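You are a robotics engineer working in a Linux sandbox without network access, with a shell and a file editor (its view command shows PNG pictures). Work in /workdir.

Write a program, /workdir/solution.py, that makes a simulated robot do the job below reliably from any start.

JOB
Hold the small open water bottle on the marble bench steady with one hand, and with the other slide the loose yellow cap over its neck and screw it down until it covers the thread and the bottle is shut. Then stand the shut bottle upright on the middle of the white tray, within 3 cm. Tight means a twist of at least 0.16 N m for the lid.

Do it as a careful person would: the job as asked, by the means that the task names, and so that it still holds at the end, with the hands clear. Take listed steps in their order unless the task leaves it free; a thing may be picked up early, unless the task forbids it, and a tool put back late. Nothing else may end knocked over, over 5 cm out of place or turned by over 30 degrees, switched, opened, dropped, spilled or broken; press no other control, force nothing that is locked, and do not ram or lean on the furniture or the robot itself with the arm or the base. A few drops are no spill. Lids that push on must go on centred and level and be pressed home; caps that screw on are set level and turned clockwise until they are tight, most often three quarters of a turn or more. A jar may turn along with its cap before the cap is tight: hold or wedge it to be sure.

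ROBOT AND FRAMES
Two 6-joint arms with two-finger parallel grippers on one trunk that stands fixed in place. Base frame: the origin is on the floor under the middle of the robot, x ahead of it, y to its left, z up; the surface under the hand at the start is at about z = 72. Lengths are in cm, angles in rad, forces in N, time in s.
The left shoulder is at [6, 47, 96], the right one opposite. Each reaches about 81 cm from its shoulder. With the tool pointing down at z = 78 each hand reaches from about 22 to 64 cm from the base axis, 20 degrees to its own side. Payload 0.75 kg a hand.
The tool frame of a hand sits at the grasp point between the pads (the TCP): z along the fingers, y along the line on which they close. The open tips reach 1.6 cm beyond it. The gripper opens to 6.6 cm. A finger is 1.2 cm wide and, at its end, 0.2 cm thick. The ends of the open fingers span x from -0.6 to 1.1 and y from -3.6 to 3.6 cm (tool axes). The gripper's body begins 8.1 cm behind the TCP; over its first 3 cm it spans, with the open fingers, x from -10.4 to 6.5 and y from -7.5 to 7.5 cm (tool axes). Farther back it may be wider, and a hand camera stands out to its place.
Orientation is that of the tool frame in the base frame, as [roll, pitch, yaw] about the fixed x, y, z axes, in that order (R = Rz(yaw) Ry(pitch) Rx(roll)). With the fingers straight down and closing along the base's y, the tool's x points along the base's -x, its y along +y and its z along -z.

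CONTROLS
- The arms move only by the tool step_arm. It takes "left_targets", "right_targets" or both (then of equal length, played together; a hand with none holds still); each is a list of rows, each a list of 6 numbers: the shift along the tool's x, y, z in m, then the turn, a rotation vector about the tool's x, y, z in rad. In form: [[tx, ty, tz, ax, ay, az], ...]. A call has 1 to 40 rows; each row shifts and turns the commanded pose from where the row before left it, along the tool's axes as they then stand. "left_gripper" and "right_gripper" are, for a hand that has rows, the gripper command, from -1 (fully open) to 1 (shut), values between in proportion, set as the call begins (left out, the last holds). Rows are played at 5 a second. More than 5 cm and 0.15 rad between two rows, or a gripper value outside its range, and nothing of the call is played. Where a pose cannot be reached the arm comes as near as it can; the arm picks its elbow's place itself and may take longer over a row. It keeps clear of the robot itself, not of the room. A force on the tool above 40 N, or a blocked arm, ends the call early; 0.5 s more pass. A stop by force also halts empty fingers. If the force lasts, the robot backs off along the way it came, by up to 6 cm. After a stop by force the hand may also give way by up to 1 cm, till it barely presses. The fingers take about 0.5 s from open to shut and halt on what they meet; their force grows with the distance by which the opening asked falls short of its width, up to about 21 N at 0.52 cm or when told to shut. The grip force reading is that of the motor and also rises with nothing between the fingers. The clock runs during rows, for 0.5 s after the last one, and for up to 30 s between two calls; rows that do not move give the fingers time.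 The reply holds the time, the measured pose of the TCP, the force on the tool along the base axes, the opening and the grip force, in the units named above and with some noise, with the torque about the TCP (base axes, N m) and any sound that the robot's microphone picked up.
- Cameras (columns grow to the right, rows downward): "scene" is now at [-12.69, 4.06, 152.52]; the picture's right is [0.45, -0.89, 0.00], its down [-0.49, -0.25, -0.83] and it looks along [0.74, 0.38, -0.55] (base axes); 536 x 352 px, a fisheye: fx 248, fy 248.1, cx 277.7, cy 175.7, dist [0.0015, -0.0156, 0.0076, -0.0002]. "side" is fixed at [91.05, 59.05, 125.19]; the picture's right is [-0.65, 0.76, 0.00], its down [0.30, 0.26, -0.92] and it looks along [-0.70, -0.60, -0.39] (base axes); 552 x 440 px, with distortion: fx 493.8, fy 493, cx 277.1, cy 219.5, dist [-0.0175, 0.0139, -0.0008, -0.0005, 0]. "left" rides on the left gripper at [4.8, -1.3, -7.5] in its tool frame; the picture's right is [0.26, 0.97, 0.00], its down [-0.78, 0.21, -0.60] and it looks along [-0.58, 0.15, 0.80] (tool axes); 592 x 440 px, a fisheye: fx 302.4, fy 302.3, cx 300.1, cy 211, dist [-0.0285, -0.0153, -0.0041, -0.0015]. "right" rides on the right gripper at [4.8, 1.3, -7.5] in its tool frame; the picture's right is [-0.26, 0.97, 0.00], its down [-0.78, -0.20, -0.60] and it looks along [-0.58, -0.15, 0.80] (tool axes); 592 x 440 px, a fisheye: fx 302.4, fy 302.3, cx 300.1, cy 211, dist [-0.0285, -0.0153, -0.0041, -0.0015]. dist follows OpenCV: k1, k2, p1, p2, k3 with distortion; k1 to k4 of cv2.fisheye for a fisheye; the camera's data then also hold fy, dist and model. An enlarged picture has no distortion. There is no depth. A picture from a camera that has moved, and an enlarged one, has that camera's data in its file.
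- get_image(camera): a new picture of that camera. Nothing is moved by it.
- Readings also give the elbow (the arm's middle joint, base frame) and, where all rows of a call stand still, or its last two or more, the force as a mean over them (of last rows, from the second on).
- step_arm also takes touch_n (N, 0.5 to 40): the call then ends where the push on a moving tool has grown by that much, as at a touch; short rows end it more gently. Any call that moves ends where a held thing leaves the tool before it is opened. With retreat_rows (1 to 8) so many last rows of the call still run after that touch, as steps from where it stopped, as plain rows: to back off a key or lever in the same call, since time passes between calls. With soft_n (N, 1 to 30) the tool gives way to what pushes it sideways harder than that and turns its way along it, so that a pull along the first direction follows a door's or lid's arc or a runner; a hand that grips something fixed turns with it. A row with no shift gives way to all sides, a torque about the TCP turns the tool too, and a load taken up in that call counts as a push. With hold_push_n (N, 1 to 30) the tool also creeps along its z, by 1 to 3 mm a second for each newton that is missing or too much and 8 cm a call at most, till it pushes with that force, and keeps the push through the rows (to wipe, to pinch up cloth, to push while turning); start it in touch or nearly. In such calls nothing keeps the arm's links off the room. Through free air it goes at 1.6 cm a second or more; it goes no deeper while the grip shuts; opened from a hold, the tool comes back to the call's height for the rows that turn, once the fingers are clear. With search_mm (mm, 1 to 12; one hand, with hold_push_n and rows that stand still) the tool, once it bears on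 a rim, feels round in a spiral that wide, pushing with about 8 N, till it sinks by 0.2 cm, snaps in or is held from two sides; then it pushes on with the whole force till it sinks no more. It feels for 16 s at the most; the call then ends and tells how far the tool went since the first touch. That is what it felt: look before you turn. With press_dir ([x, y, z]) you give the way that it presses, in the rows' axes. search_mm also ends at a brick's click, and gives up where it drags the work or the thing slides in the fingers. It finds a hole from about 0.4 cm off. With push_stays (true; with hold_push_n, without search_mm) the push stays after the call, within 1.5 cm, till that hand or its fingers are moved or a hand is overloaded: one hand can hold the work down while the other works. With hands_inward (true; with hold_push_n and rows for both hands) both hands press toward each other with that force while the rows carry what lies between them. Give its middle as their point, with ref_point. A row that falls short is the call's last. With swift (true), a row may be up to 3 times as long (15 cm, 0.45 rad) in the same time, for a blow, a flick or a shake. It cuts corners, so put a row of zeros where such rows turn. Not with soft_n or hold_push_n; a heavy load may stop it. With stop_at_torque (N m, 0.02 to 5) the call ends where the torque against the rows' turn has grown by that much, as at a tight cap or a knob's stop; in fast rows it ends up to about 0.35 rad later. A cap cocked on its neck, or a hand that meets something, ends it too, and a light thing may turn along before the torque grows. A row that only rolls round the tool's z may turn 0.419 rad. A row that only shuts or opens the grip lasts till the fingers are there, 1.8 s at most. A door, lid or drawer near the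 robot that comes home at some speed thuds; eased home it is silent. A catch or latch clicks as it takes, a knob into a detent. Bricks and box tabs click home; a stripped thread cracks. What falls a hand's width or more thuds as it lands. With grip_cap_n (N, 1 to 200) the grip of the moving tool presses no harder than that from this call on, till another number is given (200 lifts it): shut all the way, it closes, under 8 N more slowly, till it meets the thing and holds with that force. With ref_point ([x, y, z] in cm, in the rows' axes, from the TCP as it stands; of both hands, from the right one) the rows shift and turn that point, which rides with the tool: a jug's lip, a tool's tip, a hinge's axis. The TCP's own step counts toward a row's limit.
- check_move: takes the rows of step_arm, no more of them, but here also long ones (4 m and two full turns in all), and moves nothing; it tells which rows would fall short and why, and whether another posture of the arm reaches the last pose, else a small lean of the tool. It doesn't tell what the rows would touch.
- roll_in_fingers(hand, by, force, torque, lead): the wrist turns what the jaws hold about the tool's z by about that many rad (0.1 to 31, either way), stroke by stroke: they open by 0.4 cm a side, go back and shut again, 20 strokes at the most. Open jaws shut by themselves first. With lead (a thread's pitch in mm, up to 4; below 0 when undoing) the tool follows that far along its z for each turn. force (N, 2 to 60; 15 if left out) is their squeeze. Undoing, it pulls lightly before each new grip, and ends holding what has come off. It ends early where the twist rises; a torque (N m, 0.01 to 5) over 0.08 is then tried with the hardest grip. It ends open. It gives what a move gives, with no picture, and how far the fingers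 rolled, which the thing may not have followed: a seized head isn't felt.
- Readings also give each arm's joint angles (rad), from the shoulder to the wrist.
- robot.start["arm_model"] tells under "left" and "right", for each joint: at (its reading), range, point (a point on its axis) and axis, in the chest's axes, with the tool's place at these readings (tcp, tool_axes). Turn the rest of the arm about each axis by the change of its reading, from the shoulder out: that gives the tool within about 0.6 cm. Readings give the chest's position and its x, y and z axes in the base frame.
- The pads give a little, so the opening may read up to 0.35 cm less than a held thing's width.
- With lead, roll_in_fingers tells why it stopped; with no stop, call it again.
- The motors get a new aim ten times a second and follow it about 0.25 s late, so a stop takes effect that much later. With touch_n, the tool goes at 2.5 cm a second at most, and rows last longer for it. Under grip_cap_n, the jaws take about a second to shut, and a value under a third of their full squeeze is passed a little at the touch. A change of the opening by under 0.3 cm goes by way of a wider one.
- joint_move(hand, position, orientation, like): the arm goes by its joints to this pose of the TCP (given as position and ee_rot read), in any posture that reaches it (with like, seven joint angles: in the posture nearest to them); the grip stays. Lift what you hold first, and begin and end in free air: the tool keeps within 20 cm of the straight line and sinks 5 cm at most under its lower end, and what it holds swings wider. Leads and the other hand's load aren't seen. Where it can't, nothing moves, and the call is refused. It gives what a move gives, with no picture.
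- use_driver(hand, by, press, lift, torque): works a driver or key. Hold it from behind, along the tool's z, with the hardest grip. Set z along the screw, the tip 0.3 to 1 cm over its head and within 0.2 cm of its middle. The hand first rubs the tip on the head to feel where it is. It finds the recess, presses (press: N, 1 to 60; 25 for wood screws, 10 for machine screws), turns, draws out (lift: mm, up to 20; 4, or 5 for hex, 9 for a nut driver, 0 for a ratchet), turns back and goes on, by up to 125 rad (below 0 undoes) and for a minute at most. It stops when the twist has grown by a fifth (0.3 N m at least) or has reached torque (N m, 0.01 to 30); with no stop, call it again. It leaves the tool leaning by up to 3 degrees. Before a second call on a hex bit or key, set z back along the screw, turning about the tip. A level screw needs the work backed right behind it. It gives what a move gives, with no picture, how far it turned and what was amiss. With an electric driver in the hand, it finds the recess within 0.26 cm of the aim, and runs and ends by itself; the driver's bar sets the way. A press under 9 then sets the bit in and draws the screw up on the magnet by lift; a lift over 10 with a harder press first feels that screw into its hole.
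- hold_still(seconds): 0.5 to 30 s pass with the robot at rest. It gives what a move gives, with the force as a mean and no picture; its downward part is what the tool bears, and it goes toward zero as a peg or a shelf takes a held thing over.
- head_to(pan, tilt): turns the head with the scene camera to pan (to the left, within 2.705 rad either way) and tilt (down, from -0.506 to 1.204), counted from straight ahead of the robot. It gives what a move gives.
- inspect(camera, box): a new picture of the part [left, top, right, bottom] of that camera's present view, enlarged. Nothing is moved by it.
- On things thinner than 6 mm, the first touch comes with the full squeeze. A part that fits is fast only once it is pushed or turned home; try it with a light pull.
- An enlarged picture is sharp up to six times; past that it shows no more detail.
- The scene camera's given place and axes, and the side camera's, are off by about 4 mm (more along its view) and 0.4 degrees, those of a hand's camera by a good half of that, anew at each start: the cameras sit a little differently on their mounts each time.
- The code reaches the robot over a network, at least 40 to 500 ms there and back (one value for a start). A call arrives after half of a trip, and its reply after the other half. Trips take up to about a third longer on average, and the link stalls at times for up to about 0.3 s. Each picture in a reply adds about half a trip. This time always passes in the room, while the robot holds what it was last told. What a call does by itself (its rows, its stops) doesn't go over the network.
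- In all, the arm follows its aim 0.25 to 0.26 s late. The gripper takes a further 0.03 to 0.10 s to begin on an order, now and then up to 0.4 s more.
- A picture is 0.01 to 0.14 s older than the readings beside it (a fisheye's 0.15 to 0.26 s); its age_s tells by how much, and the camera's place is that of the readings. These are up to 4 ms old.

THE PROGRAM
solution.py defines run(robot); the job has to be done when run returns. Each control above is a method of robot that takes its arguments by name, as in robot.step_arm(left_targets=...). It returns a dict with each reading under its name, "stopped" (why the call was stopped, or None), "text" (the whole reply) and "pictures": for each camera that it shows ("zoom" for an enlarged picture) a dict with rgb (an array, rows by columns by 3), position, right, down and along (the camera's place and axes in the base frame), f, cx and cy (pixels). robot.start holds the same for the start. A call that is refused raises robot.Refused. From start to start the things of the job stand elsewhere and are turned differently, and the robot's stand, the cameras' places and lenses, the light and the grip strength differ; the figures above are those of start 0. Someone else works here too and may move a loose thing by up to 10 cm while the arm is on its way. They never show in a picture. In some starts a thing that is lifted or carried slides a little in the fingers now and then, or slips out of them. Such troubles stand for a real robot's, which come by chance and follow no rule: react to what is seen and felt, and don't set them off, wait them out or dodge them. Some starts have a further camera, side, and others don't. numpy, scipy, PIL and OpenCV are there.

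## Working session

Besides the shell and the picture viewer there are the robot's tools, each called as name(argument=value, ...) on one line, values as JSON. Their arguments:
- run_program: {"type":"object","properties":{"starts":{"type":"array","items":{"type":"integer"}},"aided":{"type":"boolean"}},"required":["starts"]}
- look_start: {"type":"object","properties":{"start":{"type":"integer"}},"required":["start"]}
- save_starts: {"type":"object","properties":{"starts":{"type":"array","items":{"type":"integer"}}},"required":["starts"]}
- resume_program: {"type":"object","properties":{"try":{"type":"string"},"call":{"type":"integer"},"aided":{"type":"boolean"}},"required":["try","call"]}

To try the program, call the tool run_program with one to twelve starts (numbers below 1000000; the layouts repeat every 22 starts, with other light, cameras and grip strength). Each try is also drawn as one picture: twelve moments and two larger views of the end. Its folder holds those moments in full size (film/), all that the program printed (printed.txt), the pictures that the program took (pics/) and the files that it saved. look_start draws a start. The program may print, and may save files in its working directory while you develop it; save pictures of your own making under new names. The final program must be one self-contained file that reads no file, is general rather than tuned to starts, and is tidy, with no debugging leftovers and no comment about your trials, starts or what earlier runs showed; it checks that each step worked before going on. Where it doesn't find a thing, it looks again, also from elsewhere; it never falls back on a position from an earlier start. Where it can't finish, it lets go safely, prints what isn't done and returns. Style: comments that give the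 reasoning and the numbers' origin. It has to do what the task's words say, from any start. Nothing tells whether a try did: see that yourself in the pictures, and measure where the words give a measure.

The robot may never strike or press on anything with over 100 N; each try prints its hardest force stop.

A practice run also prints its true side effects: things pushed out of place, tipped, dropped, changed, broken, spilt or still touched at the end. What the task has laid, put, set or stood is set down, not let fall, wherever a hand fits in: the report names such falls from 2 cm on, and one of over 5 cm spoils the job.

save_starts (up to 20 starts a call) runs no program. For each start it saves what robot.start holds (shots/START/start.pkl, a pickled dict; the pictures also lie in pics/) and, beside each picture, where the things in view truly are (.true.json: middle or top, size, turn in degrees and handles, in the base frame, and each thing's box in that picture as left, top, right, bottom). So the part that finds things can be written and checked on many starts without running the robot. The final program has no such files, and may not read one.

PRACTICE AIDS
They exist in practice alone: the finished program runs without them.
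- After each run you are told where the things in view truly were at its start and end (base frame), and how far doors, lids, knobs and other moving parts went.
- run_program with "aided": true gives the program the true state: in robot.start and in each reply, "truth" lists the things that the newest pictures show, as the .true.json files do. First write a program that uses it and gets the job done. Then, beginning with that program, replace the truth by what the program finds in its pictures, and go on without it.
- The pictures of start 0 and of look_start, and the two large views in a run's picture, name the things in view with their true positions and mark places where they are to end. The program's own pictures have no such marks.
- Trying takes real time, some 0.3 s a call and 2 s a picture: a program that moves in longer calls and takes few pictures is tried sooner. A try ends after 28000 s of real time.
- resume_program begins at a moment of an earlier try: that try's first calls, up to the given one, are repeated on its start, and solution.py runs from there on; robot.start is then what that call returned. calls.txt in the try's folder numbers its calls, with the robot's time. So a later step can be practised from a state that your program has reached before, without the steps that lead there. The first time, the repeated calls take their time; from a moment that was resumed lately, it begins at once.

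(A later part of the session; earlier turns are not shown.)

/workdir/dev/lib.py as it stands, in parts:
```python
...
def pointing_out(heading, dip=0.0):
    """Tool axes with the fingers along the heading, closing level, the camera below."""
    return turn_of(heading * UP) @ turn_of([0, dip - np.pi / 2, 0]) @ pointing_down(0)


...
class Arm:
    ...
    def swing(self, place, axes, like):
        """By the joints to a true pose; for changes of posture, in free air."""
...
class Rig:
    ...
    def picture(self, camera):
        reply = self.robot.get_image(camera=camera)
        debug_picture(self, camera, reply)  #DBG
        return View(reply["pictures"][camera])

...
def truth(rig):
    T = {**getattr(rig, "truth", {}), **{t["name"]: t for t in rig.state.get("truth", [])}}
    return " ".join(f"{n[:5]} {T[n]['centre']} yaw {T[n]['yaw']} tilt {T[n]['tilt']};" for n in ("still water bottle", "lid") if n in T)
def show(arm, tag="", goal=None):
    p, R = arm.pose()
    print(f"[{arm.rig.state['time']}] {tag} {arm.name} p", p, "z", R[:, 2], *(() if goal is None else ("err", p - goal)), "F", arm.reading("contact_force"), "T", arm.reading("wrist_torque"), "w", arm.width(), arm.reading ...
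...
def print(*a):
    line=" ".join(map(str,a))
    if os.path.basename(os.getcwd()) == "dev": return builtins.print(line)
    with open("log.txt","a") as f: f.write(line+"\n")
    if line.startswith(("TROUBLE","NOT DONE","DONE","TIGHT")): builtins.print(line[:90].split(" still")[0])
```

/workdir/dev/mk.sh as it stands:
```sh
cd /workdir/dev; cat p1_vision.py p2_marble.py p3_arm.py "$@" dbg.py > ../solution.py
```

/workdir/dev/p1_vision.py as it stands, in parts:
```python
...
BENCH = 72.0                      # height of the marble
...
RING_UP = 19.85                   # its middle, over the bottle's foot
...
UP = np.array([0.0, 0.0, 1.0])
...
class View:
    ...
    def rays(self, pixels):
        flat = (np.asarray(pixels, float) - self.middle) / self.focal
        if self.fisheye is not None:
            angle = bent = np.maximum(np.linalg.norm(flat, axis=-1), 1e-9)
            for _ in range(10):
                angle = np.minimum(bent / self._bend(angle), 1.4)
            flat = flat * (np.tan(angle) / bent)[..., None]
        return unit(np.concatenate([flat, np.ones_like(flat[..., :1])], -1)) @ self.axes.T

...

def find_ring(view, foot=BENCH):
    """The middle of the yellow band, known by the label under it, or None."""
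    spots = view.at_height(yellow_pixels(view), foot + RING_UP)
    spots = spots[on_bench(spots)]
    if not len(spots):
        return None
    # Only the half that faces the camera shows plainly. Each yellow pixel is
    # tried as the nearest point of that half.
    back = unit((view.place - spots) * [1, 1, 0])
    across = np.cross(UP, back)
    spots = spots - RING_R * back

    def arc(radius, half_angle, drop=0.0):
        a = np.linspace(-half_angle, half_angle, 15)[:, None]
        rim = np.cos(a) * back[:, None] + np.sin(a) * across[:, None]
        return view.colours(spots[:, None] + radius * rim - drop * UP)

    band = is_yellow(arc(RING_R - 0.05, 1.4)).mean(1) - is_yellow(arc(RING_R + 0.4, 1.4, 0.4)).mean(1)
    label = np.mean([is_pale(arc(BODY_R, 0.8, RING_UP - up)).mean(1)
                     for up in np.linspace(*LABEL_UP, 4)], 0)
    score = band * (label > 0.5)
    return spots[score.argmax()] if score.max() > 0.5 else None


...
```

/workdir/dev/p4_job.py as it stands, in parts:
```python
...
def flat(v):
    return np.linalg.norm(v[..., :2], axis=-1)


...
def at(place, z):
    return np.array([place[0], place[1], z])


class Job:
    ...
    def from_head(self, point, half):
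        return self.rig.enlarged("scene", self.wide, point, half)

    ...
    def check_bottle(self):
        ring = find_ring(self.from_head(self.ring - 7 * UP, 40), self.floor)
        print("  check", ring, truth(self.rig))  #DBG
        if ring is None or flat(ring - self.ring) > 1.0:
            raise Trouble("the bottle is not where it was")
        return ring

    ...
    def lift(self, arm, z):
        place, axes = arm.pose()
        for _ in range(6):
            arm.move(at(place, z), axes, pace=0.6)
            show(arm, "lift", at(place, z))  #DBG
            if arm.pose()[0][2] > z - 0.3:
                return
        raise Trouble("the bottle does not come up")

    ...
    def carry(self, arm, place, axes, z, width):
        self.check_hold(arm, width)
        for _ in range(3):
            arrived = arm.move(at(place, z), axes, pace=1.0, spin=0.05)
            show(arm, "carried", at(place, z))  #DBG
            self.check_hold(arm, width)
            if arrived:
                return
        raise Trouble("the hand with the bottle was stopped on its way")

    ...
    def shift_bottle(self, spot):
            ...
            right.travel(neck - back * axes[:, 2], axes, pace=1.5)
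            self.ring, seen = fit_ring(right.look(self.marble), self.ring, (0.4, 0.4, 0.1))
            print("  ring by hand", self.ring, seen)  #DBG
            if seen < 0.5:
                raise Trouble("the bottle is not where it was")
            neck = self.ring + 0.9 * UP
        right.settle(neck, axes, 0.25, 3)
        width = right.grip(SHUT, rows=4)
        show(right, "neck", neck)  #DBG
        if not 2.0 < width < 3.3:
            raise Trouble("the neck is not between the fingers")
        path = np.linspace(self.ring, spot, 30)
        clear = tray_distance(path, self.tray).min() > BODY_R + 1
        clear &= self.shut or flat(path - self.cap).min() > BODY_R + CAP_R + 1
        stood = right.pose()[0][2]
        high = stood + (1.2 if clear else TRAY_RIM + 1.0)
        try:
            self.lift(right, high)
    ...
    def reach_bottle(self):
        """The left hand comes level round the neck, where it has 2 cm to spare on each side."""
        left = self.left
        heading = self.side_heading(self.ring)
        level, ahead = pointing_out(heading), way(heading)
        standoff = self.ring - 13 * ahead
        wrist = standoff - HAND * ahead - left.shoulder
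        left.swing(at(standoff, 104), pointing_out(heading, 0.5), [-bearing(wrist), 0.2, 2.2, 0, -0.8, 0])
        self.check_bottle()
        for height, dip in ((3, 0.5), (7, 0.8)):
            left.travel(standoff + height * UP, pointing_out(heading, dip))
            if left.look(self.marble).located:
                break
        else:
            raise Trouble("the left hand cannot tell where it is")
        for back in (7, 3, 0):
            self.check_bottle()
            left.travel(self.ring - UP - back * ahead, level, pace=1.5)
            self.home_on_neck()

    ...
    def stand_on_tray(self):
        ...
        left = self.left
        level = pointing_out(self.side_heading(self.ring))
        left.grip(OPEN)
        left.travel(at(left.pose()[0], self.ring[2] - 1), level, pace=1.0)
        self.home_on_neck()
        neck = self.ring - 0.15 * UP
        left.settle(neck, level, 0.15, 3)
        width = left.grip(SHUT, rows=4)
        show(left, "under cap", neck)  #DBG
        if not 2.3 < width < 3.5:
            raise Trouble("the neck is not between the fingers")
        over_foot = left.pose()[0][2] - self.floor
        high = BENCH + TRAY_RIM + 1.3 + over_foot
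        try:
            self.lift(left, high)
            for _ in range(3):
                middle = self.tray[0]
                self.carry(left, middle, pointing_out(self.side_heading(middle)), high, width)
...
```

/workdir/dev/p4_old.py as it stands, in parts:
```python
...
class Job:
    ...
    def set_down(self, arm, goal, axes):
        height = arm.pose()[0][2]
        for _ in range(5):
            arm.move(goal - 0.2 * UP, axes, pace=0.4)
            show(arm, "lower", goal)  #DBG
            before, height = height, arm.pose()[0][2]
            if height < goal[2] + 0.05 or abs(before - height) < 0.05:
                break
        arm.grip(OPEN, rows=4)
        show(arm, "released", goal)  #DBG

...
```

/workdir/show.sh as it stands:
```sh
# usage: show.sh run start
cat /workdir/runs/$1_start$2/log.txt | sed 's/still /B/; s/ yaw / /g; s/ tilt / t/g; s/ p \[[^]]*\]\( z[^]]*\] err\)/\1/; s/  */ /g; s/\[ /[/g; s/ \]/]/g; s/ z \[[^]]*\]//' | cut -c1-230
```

```bash
cd /workdir; for s in 0 1 4; do echo == $s; sh show.sh 020 $s | grep -E "neck|lift|carried|lower|released|under|tray now" | cut -c1-170; done
```

```text
== 0
[20.2] neck right err [-0.04 -0.04 0.05] F [6.8 8.6 -0.2] T [0.11 0.03 0.01] w 2.62 20.9 B[36.7, -11.2, 82.7] 81.0 t0; lid [39.0, -20.0, 72.6] -90.0 t0;
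[21.6] lift right err [-0.06 -0.2 -0.9] F [-0.6 1.3 -13.7] T [0.25 -0.35 -0.02] w 2.62 20.8 B[36.6, -11.4, 83.0] 81.0 t0; lid [39.0, -20.0, 72.6] -90.0 t0;
[22.7] lift right err [0.05 -0.16 -0.02] F [1.6 0.1 -13.4] T [0.12 -0.04 -0.05] w 2.62 20.9 B[36.9, -11.3, 83.8] 81.0 t1; lid [39.0, -20.0, 72.6] -90.0 t0;
[25.1] carried right err [0.06 -0.02 0.09] F [-7.4 -14. -5.2] T [0.34 -0.16 -0.02] w 2.62 21.5 B[31.8, -6.0, 83.9] 90.0 t1; lid [39.0, -20.0, 72.6] -90.0 t0;
[26.8] lower right err [-0.05 0.18 0.05] F [-0.1 2.8 7.] T [-0.43 0.23 0.06] w 2.62 21.0 B[31.7, -5.9, 82.7] 90.0 t1; lid [39.0, -20.0, 72.6] -90.0 t0;
[28.0] lower right err [0.08 0.22 0.01] F [2.1 0.9 8.4] T [-0.27 0.42 -0.06] w 2.62 20.8 B[31.8, -5.8, 82.7] 90.0 t0; lid [39.0, -20.0, 72.6] -90.0 t0;
[29.7] released right err [0.02 0.06 -0.47] F [-2.4 -3.3 1.7] T [0.33 -0.21 0.] w 6.6 0.1 B[31.8, -5.8, 82.6] 90.0 t0; lid [39.0, -20.0, 72.6] -90.0 t0;
[119.5] under cap left err [0.02 0.02 0.09] F [-1.6 1.6 -3.7] T [-0.39 -0.1 0.07] w 2.65 21.1 B[32.0, -5.9, 82.7] 89.0 t0; lid [32.0, -5.9, 93.0] -28.0 t0;
[121.3] lift left err [-0.06 0.07 -1.18] F [7.5 -14. -17.8] T [-0.39 -0.12 0.09] w 2.65 20.9 B[31.9, -5.7, 84.4] 89.0 t1; lid [31.9, -5.8, 94.7] -28.0 t1;
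[122.5] lift left err [-0.05 0.04 -0.05] F [2.9 -0.8 -16.4] T [-0.35 -0.16 -0.15] w 2.65 21.0 B[31.9, -5.8, 85.5] 89.0 t0; lid [31.9, -5.8, 95.8] -28.0 t0;
[129.7] carried left err [0.11 -0.07 0.72] F [10.4 -8.4 -17.7] T [0.27 0.26 -0.06] w 2.62 20.7 B[41.2, 23.8, 86.2] 125.0 t1; lid [41.3, 23.6, 96.5] 9.0 t1;
tray now (array([42. , 24. , 73.9]), np.float64(1.6231562043547265))
[132.7] lower left err [0.13 0.03 0.27] F [-6.2 5.9 7.5] T [0.2 0.29 -0.1] w 2.62 21.2 B[41.5, 23.7, 83.2] 125.0 t0; lid [41.5, 23.7, 93.6] 9.0 t0;
[133.9] lower left err [0.16 0.05 0.1] F [2.5 1.4 10.] T [0.22 0.28 -0.09] w 2.62 21.1 B[41.4, 23.8, 83.1] 126.0 t0; lid [41.5, 23.7, 93.4] 9.0 t0;
[135.1] lower left err [0.14 0.03 0.09] F [0.8 1.5 12.5] T [0.04 0.19 0.01] w 2.62 20.9 B[41.4, 23.8, 83.1] 126.0 t0; lid [41.4, 23.7, 93.4] 9.0 t0;
[136.8] released left err [-0.05 -0.02 -0.67] F [4. -0.9 3.7] T [-0.15 -0.19 0.08] w 6.6 0.0 B[41.4, 23.9, 83.0] 126.0 t0; lid [41.4, 23.9, 93.4] 9.0 t0;
== 1
[25.8] neck right err [-0.11 -0.25 -0.21] F [13.6 11.3 0.9] T [-0.01 0.18 -0.05] w 2.54 19.2 B[52.3, -7.5, 82.7] -152.0 t0; lid [39.0, -20.0, 72.6] -90.0 t0;
[27.3] lift right err [-0.26 -0.27 -1.12] F [0. 0.5 -9.8] T [0.27 -0.18 -0.01] w 2.54 19.7 B[52.1, -7.7, 82.7] -153.0 t1; lid [39.0, -20.0, 72.6] -90.0 t0;
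[28.6] lift right err [0.14 0.07 0.73] F [1.6 1.4 -4.] T [0.03 -0.15 -0.01] w 2.42 19.9 B[52.5, -7.4, 82.7] -153.0 t1; lid [39.0, -20.0, 72.6] -90.0 t0;
[33.8] carried right err [0.18 -0.06 0.78] F [10.3 15.6 0.3] T [-0.29 0.12 0.01] w 2.42 19.8 B[33.2, -5.2, 82.7] -137.0 t3; lid [39.0, -20.0, 72.6] -90.0 t0;
[36.1] lower right err [0.29 0.55 1.94] F [4. 2.7 14.9] T [-0.32 0.15 -0.02] w 2.42 20.1 B[33.4, -4.9, 82.7] -136.0 t2; lid [39.0, -20.0, 72.6] -90.0 t0;
[38.0] released right err [0.28 0.54 1.94] F [-3. -1.5 -1.7] T [0.22 -0.23 0.] w 6.58 0.1 B[33.8, -5.1, 82.6] -136.0 t0; lid [39.0, -20.0, 72.6] -90.0 t0;
[148.8] under cap left err [0.06 -0.03 -0.03] F [-4.4 7.1 6.8] T [0.26 0.26 0.11] w 2.78 20.5 B[34.0, -5.2, 82.7] -135.0 t0; lid [34.0, -5.2, 93.0] -15.0 t0;
[150.7] lift left err [0. -0.01 -1.29] F [6.7 -13.7 -17.3] T [-0.46 -0.16 0.02] w 2.78 20.1 B[33.9, -5.1, 84.2] -135.0 t1; lid [34.0, -5.2, 94.6] -15.0 t1;
[152.2] lift left err [0.04 0.05 -0.18] F [9.4 -16.8 -14.1] T [0.45 0.21 0.09] w 2.78 20.0 B[34.0, -5.2, 85.4] -135.0 t0; lid [34.0, -5.1, 95.7] -15.0 t0;
[159.8] carried left err [-0.1 -0.01 0.65] F [11.4 -8.4 -14.5] T [0.19 0.48 0.06] w 2.78 20.3 B[46.7, 25.2, 86.2] -95.0 t0; lid [46.8, 25.1, 96.5] 25.0 t0;
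tray now (array([46. , 25.5, 73.9]), np.float64(1.5707963267948966))
[163.2] lower left err [0.08 0.11 0.02] F [-8.4 4.9 6.2] T [0.27 0.45 -0.03] w 2.78 20.3 B[46.8, 25.2, 83.1] -96.0 t0; lid [46.8, 25.2, 93.4] 25.0 t0;
[164.6] lower left err [0.17 0.09 -0.03] F [-7.9 6.5 9.8] T [0.28 0.44 -0.11] w 2.78 19.6 B[46.9, 25.2, 83.1] -95.0 t0; lid [46.9, 25.2, 93.4] 25.0 t0;
[166.5] released left err [0.22 -0.07 0.08] F [-4.7 4.5 8.2] T [0.2 0.3 -0.14] w 6.58 0.0 B[46.8, 25.2, 83.0] -95.0 t0; lid [46.8, 25.2, 93.4] 25.0 t0;
== 4
[21.7] neck right err [0.04 0.2 0.03] F [0.8 2.5 -0.3] T [-0.05 -0.07 0.02] w 2.53 32.3 B[39.9, -3.2, 82.7] 169.0 t0; lid [39.0, -20.0, 72.6] -90.0 t0;
[23.1] lift right err [0.01 -0.08 -0.81] F [-2.9 -2. -12.8] T [0.26 -0.29 0.] w 2.53 33.2 B[39.8, -3.4, 83.1] 169.0 t1; lid [39.0, -20.0, 72.6] -90.0 t0;
[24.3] lift right err [0.09 0.14 -0.21] F [5.8 9.5 -8.6] T [-0.37 0.15 0.] w 2.53 32.5 B[39.9, -3.1, 83.7] 169.0 t0; lid [39.0, -20.0, 72.6] -90.0 t0;
[26.9] carried right err [0.13 0.17 0.62] F [11.3 17.2 -5.8] T [-0.29 0.2 -0.01] w 2.53 32.8 B[32.2, -5.6, 84.5] 175.0 t1; lid [39.0, -20.0, 72.6] -90.0 t0;
[29.0] lower right err [-0.04 0.03 0.06] F [2.4 3. 5.7] T [-0.37 0.26 -0.08] w 2.53 32.7 B[32.3, -5.5, 82.7] 174.0 t1; lid [39.0, -20.0, 72.6] -90.0 t0;
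[30.4] lower right err [0.04 0.15 0.03] F [-6.9 -12.6 0.6] T [0.14 -0.24 0.04] w 2.53 32.8 B[32.3, -5.4, 82.7] 175.0 t1; lid [39.0, -20.0, 72.6] -90.0 t0;
[33.2] released right err [0.05 0.19 0.02] F [-1.1 -1.6 -0.7] T [0.3 -0.18 0.02] w 6.6 0.0 B[32.5, -5.4, 82.6] 175.0 t0; lid [39.0, -20.0, 72.6] -90.0 t0;
[130.8] under cap left err [0.01 0.17 -0.09] F [3.9 -7.2 -3.4] T [-0.42 -0.11 0.07] w 2.44 33.0 B[32.6, -5.6, 82.7] 175.0 t0; lid [32.6, -5.6, 93.0] -18.0 t0;
[132.6] lift left err [-0.13 0.26 -1.33] F [6.6 -12.2 -16.5] T [-0.43 -0.12 0.01] w 2.44 32.8 B[32.5, -5.4, 84.2] 175.0 t0; lid [32.5, -5.3, 94.6] -18.0 t0;
[134.0] lift left err [-0.24 0.14 -0.37] F [0.8 1.3 -17.] T [-0.42 -0.2 -0.16] w 2.44 32.6 B[32.5, -5.6, 85.1] 175.0 t1; lid [32.4, -5.4, 95.5] -18.0 t1;
[135.0] lift left err [0.06 -0.01 0.18] F [-6.6 7.4 0.1] T [0.26 0.18 0.08] w 2.44 33.3 B[32.9, -5.8, 85.7] 175.0 t2; lid [32.7, -5.6, 96.1] -18.0 t2;
[142.3] carried left err [-0.07 -0.11 0.65] F [9.9 -6.7 -15.] T [0.28 0.47 0.1] w 2.44 32.6 B[43.3, 23.4, 86.5] -147.0 t2; lid [43.1, 23.8, 96.8] 21.0 t2;
tray now (array([43. , 24.5, 73.9]), np.float64(0.7330382858376184))
[145.4] lower left err [0.15 0.11 0.13] F [-5.7 4.1 6.2] T [0.32 0.44 -0.03] w 2.44 33.1 B[43.5, 23.4, 83.5] -147.0 t3; lid [43.2, 23.9, 93.8] 20.0 t3;
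[146.7] lower left err [0.08 0.03 -0.23] F [-5. 5.9 6.8] T [0.12 0.22 -0.08] w 2.44 33.1 B[43.4, 23.4, 83.1] -146.0 t3; lid [43.2, 23.8, 93.5] 21.0 t3;
[147.7] lower left err [0.02 -0.12 -0.23] F [2.3 -3.2 3.6] T [0.19 0.09 0.12] w 2.42 33.2 B[43.3, 23.3, 83.1] -147.0 t2; lid [43.1, 23.6, 93.5] 20.0 t2;
[149.5] released left err [0.01 -0.11 -0.27] F [0.2 -1.1 2.] T [-0.1 -0.32 0.] w 6.6 0.0 B[43.6, 22.9, 83.0] -147.0 t0; lid [43.6, 22.9, 93.4] 20.0 t0;
```

```bash
cd /workdir; cat dev/e12.py; sh show.sh 023 8 | cut -c1-200; ls runs/023_start8/pics | tail -30
```

```text
def run(robot):
    rig=Rig.__new__(Rig); rig.robot=robot
    st=pickle.load(open('/workdir/shots/8/start.pkl','rb'))
    class R: start=st
    rig.robot=R; rig.state=st; rig.right=Arm(rig,'right'); rig.robot=robot
    rig.call('hold_still',seconds=0.5)
    A=rig.right; A.forget_command()
    show(A,'start')
    p,Rr=A.pose()
    for rep in range(3):
        for k in range(1,9):
            A.move(p+0.3*k*UP,Rr,pace=0.3)
            show(A,f'up {0.3*k:.1f}')
            if k in (1,4,8): rig.picture('right')
        for k in range(3): A.move(p-0.1*UP,Rr,pace=0.3)
        show(A,'down')
        A.grip(OPEN); A.settle(p,Rr,0.1,3); A.grip(SHUT,rows=4); show(A,'regrip')
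 tips 0.87 [-0.04 0.24 0.36]
[28.8] start right p [35.53 -19.82 92.49] F [1.7 3.2 -1.5] T [-0.14 0.08 0.] w 2.5 32.9 B[34.9, -19.0, 82.7] 133.0 t1; lid [44.0, -20.0, 72.6] -90.0 t0;
[30.0] up 0.3 right p [35.53 -19.87 92.99] F [0.4 0.5 -14.1] T [0.23 -0.27 -0.1] w 2.58 0.9 B[34.9, -19.1, 82.8] 133.0 t1; lid [44.0, -20.0, 72.6] -90.0 t0;
[31.5] up 0.6 right p [35.52 -19.84 93.46] F [-11.5 -9.8 -5.8] T [0.26 -0.36 -0.02] w 2.44 32.8 B[34.9, -19.1, 82.7] 134.0 t1; lid [44.0, -20.0, 72.6] -90.0 t0;
[32.6] up 0.9 right p [35.6 -19.86 93.48] F [-11.2 -8.3 -5.6] T [0.13 -0.46 -0.01] w 2.44 32.9 B[34.9, -19.1, 82.7] 134.0 t1; lid [44.0, -20.0, 72.6] -90.0 t0;
[33.8] up 1.2 right p [35.5 -19.82 93.55] F [0.5 0.2 -15.8] T [0.26 -0.26 -0.05] w 2.44 33.0 B[34.7, -19.1, 82.8] 134.0 t2; lid [44.0, -20.0, 72.6] -90.0 t0;
[35.7] up 1.5 right p [35.53 -19.81 94.] F [1.2 1.4 -16.] T [0.3 -0.24 -0.07] w 2.44 33.3 B[34.8, -19.0, 83.2] 134.0 t1; lid [44.0, -20.0, 72.6] -90.0 t0;
[36.9] up 1.8 right p [35.51 -19.79 94.21] F [-0.4 1.3 -16.6] T [0.22 -0.32 -0.03] w 2.44 33.2 B[34.8, -19.1, 83.5] 134.0 t1; lid [44.0, -20.0, 72.6] -90.0 t0;
[38.3] up 2.1 right p [35.51 -19.78 94.8] F [3.3 5.4 -12.2] T [-0.22 0.19 0.04] w 2.44 32.5 B[34.9, -19.0, 84.0] 134.0 t1; lid [44.0, -20.0, 72.6] -90.0 t0;
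[39.5] up 2.4 right p [35.5 -19.84 94.86] F [0.9 -0.9 -16.5] T [0.32 -0.26 -0.07] w 2.44 33.1 B[34.9, -19.1, 84.1] 134.0 t1; lid [44.0, -20.0, 72.6] -90.0 t0;
[46.3] down right p [35.96 -19.39 93.45] F [4.4 8. 31.1] T [-0.25 0.23 0.1] w 2.44 33.1 B[35.1, -18.6, 82.7] 134.0 t2; lid [44.0, -20.0, 72.6] -90.0 t0;
[54.0] regrip right p [35.52 -19.9 92.53] F [1.3 0.4 -4.8] T [0.28 -0.24 -0.04] w 2.52 33.2 B[34.9, -19.0, 82.7] 134.0 t1; lid [44.0, -20.0, 72.6] -90.0 t0;
[55.2] up 0.3 right p [35.43 -19.96 92.48] F [-0.3 1.1 -8.6] T [0.2 -0.33 0.03] w 2.52 33.2 B[34.8, -19.1, 82.7] 134.0 t1; lid [44.0, -20.0, 72.6] -90.0 t0;
[57.2] up 0.6 right p [35.48 -19.86 92.85] F [1.6 0. -16.8] T [0.26 -0.3 -0.05] w 2.52 33.2 B[34.8, -19.0, 83.0] 134.0 t1; lid [44.0, -20.0, 72.6] -90.0 t0;
[58.5] up 0.9 right p [35.67 -19.7 93.84] F [1.1 -1.9 -8.3] T [0.33 -0.28 -0.07] w 2.4 33.4 B[34.7, -18.9, 82.7] 134.0 t2; lid [44.0, -20.0, 72.6] -90.0 t0;
[59.7] up 1.2 right p [35.58 -19.64 93.84] F [6.1 5. -1.7] T [0.39 -0.2 -0.05] w 2.38 32.7 B[34.6, -18.8, 82.7] 134.0 t2; lid [44.0, -20.0, 72.6] -90.0 t0;
[61.2] up 1.5 right p [35.41 -19.86 93.88] F [-0.3 1. -11.1] T [0.31 -0.22 -0.12] w 2.38 32.9 B[34.5, -19.1, 82.8] 134.0 t2; lid [44.0, -20.0, 72.6] -90.0 t0;
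[62.6] up 1.8 right p [35.55 -19.97 94.27] F [0. 3.4 -15.6] T [0.2 -0.34 -0.04] w 2.38 33.1 B[34.7, -19.2, 83.2] 134.0 t2; lid [44.0, -20.0, 72.6] -90.0 t0;
[64.0] up 2.1 right p [35.55 -19.86 94.56] F [0.9 -0.9 -15.6] T [0.25 -0.27 -0.06] w 2.38 33.5 B[34.7, -19.0, 83.4] 134.0 t2; lid [44.0, -20.0, 72.6] -90.0 t0;
[65.4] up 2.4 right p [35.5 -19.85 94.91] F [1.3 0.4 -15.7] T [0.25 -0.26 -0.04] w 2.38 33.4 B[34.6, -19.0, 83.8] 134.0 t2; lid [44.0, -20.0, 72.6] -90.0 t0;
[73.0] down right p [35.89 -19.59 93.46] F [-2.4 2.9 32.8] T [0.13 -0.32 0.06] w 2.26 33.1 B[34.7, -18.8, 82.7] 134.0 t2; lid [44.0, -20.0, 72.6] -90.0 t0;
[81.3] regrip right p [35.55 -19.75 92.63] F [0.2 0.2 -2.2] T [-0.11 0.02 0.] w 2.53 33.2 B[34.9, -18.6, 82.8] 134.0 t2; lid [44.0, -20.0, 72.6] -90.0 t0;
[82.5] up 0.3 right p [35.47 -19.84 92.6] F [-0.2 1.5 -7.5] T [0.2 -0.35 0.01] w 2.53 32.8 B[34.8, -18.7, 82.7] 134.0 t2; lid [44.0, -20.0, 72.6] -90.0 t0;
[84.2] up 0.6 right p [35.42 -19.84 92.77] F [-1.3 0. -10.] T [0.21 -0.33 -0.05] w 2.53 32.6 B[34.6, -18.9, 82.9] 134.0 t3; lid [44.0, -20.0, 72.6] -90.0 t0;
[85.8] up 0.9 right p [35.47 -19.87 93.47] F [1.3 -2. -16.2] T [0.27 -0.22 -0.07] w 2.53 33.6 B[34.8, -18.9, 83.6] 134.0 t2; lid [44.0, -20.0, 72.6] -90.0 t0;
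[87.0] up 1.2 right p [35.67 -19.84 93.87] F [0.7 0.6 -14.8] T [0.13 -0.06 -0.05] w 2.53 33.4 B[35.1, -18.8, 84.0] 134.0 t2; lid [44.0, -20.0, 72.6] -90.0 t0;
[88.5] up 1.5 right p [35.54 -19.8 94.24] F [-0.9 1.1 -15.5] T [0.18 -0.35 0.] w 2.53 33.5 B[34.9, -18.7, 84.4] 134.0 t3; lid [44.0, -20.0, 72.6] -90.0 t0;
[89.6] up 1.8 right p [35.63 -19.91 94.47] F [1.4 -0.4 -16.2] T [0.28 -0.24 -0.07] w 2.53 32.9 B[35.1, -18.9, 84.6] 134.0 t2; lid [44.0, -20.0, 72.6] -90.0 t0;
[90.8] up 2.1 right p [35.48 -19.81 94.72] F [1.3 -0.4 -15.9] T [0.33 -0.29 0.01] w 2.53 33.1 B[34.9, -18.7, 84.9] 134.0 t2; lid [44.0, -20.0, 72.6] -90.0 t0;
[92.0] up 2.4 right p [35.55 -19.75 95.04] F [0.3 1.6 -16.1] T [0.2 -0.36 -0.04] w 2.53 32.7 B[34.9, -18.7, 85.2] 134.0 t2; lid [44.0, -20.0, 72.6] -90.0 t0;
[97.7] down right p [35.72 -19.71 92.57] F [9.5 7.8 8.9] T [-0.33 0.28 0.01] w 2.53 33.3 B[35.1, -18.6, 82.7] 134.0 t2; lid [44.0, -20.0, 72.6] -90.0 t0;
[105.4] regrip right p [35.7 -19.81 92.55] F [-10.7 -7.2 0.3] T [0.08 -0.27 0.03] w 2.55 32.4 B[35.2, -18.5, 82.7] 134.0 t2; lid [44.0, -20.0, 72.6] -90.0 t0;
027_right.json
027_right.png
032_right.json
032_right.png
038_right.json
038_right.png
050_right.json
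050_right.png
055_right.json
055_right.png
061_right.json
061_right.png
074_right.json
074_right.png
079_right.json
079_right.png
085_right.json
085_right.png
```

```bash
cd /workdir; python - <<'E'
s=open('dev/p1_vision.py').read()
s=s.replace('''def find_ring(view, foot=BENCH):
    """The middle of the yellow band, known by the label under it, or None."""
''','''def find_ring(view, foot, near=None):
    """The middle of the yellow band, or None. It is known by the label under it or, since a
    hand may hide that, by being within 1 cm of a given place."""
''')
s=s.replace('''    score = band * (label > 0.5)
''','''    score = band * (label > 0.5 if near is None else np.linalg.norm(spots - near, axis=1) < 1.0)
''')
open('dev/p1_vision.py','w').write(s)
s=open('dev/p4_job.py').read()
s=s.replace('''        ring = find_ring(self.from_head(self.ring - 7 * UP, 40), self.floor)
        print("  check", ring, truth(self.rig))  #DBG
        if ring is None or flat(ring - self.ring) > 1.0:
''','''        ring = find_ring(self.from_head(self.ring - 7 * UP, 40), self.floor, at(self.ring, self.floor + RING_UP))
        print("  check", ring, truth(self.rig))  #DBG
        if ring is None:
''')
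s=s.replace('''left.swing(at(standoff, 104), pointing_out(heading, 0.5), [''','''left.swing(at(standoff, 104), pointing_out(heading, 0.1), [''')
s=s.replace('''for height, dip in ((3, 0.5), (7, 0.8)):''','''for height, dip in ((-1, 0.42), (-3, 0.5)):''')
s=s.replace('''            show(arm, "lift", at(place, z))  #DBG
''','''            show(arm, "lift", at(place, z)); self.rig.picture(arm.name)  #DBG
''')
s=s.replace('''            show(arm, "carried", at(place, z))  #DBG
''','''            show(arm, "carried", at(place, z)); self.rig.picture(arm.name)  #DBG
''')
s=s.replace('''        show(left, "under cap", neck)  #DBG
''','''        show(left, "under cap", neck); self.rig.picture("left")  #DBG
''')
s=s.replace('''        show(right, "neck", neck)  #DBG
''','''        show(right, "neck", neck); self.rig.picture("right")  #DBG
''')
s=s.replace("for _ in range(10):\n            try:","for _ in range(5):\n            try:")
open('dev/p4_job.py','w').write(s)
E
sh dev/mk.sh p4_job.py
```

```text
(no output)
```

run_program(starts=[1,2,3,7], aided=true)

```text
start 1: the program ran to its end; ended at 230 s after 173 calls; force stops 0; side effects: none; picture: runs/025_start1/film.png
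truly, at the start (base frame, cm): still water bottle middle [52.4, -7.5, 82.6], turned -152.0 degrees; white tray middle [47.2, 25.3, 72.9], turned 90.0 degrees; lid middle [39.0, -20.0, 72.6], turned -90.0 degrees; flask lid middle [72.5, -0.9, 101.2], turned -87.0 degrees; steel flask middle [72.6, -2.4, 86.6], turned -87.0 degrees
truly, at the end (base frame, cm): still water bottle middle [46.0, 25.7, 83.0], turned -97.0 degrees; white tray middle [47.2, 25.3, 72.9], turned 90.0 degrees; lid middle [46.0, 25.7, 93.4], turned 22.0 degrees
truly, parts that move: left low cupboard door turns from 0 (shut) to 108 (open) degrees: 0 at the start, 0 to 0 on the way, 0 at the end
TIGHT after 4.75 twist 0.39999999999999997
DONE

start 2: the program ran to its end; ended at 208 s after 171 calls; force stops 0; side effects: none; picture: runs/025_start2/film.png
truly, at the start (base frame, cm): still water bottle middle [54.1, -11.1, 82.6], turned 97.0 degrees; white tray middle [37.4, 21.8, 72.9], turned -122.0 degrees; lid middle [39.0, -20.0, 72.6], turned -90.0 degrees; flask lid middle [72.5, -0.9, 101.2], turned -87.0 degrees; steel flask middle [72.6, -2.4, 86.6], turned -87.0 degrees
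truly, at the end (base frame, cm): still water bottle middle [36.5, 21.2, 83.0], turned 121.0 degrees; white tray middle [37.4, 21.8, 72.9], turned -122.0 degrees; lid middle [36.5, 21.2, 93.4], turned -11.0 degrees
TIGHT after 4.65 twist 0.335
DONE

start 3: the program ran to its end; ended at 19 s after 14 calls; force stops 0; side effects: none; picture: runs/025_start3/film.png
truly, at the start (base frame, cm): still water bottle middle [33.4, -5.2, 82.6], turned 165.0 degrees; white tray middle [37.4, 16.8, 72.9], turned 11.0 degrees; lid middle [39.0, -20.0, 72.6], turned -90.0 degrees
truly, at the end (base frame, cm): still water bottle middle [33.4, -5.2, 82.6], turned 165.0 degrees; white tray middle [37.4, 16.8, 72.9], turned 11.0 degrees; lid middle [39.0, -20.0, 72.6], turned -90.0 degrees
TROUBLE: the left hand cannot tell where it is
TROUBLE: the left hand cannot reach [ 22.  42. 110.]
TROUBLE: the left hand cannot reach [ 22.  42. 110.]
TROUBLE: the left hand cannot reach [ 22.  42. 110.]
TROUBLE: the left hand cannot reach [ 22.  42. 110.]
NOT DONE

start 7: the program ran to its end; ended at 199 s after 144 calls; force stops 0; side effects: none; picture: runs/025_start7/film.png
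truly, at the start (base frame, cm): still water bottle middle [41.1, -9.4, 82.6], turned -122.0 degrees; white tray middle [44.9, 16.5, 72.9], turned -127.0 degrees; lid middle [39.0, -25.0, 72.6], turned -90.0 degrees
truly, at the end (base frame, cm): still water bottle middle [44.1, 16.1, 83.0], turned -104.0 degrees; white tray middle [44.9, 16.5, 72.9], turned -127.0 degrees; lid middle [44.1, 16.1, 93.4], turned 27.0 degrees
truly, parts that move: left low cupboard door turns from 0 (shut) to 108 (open) degrees: 0 at the start, 0 to 0 on the way, 0 at the end
TIGHT after 4.82 twist 0.365
DONE
```

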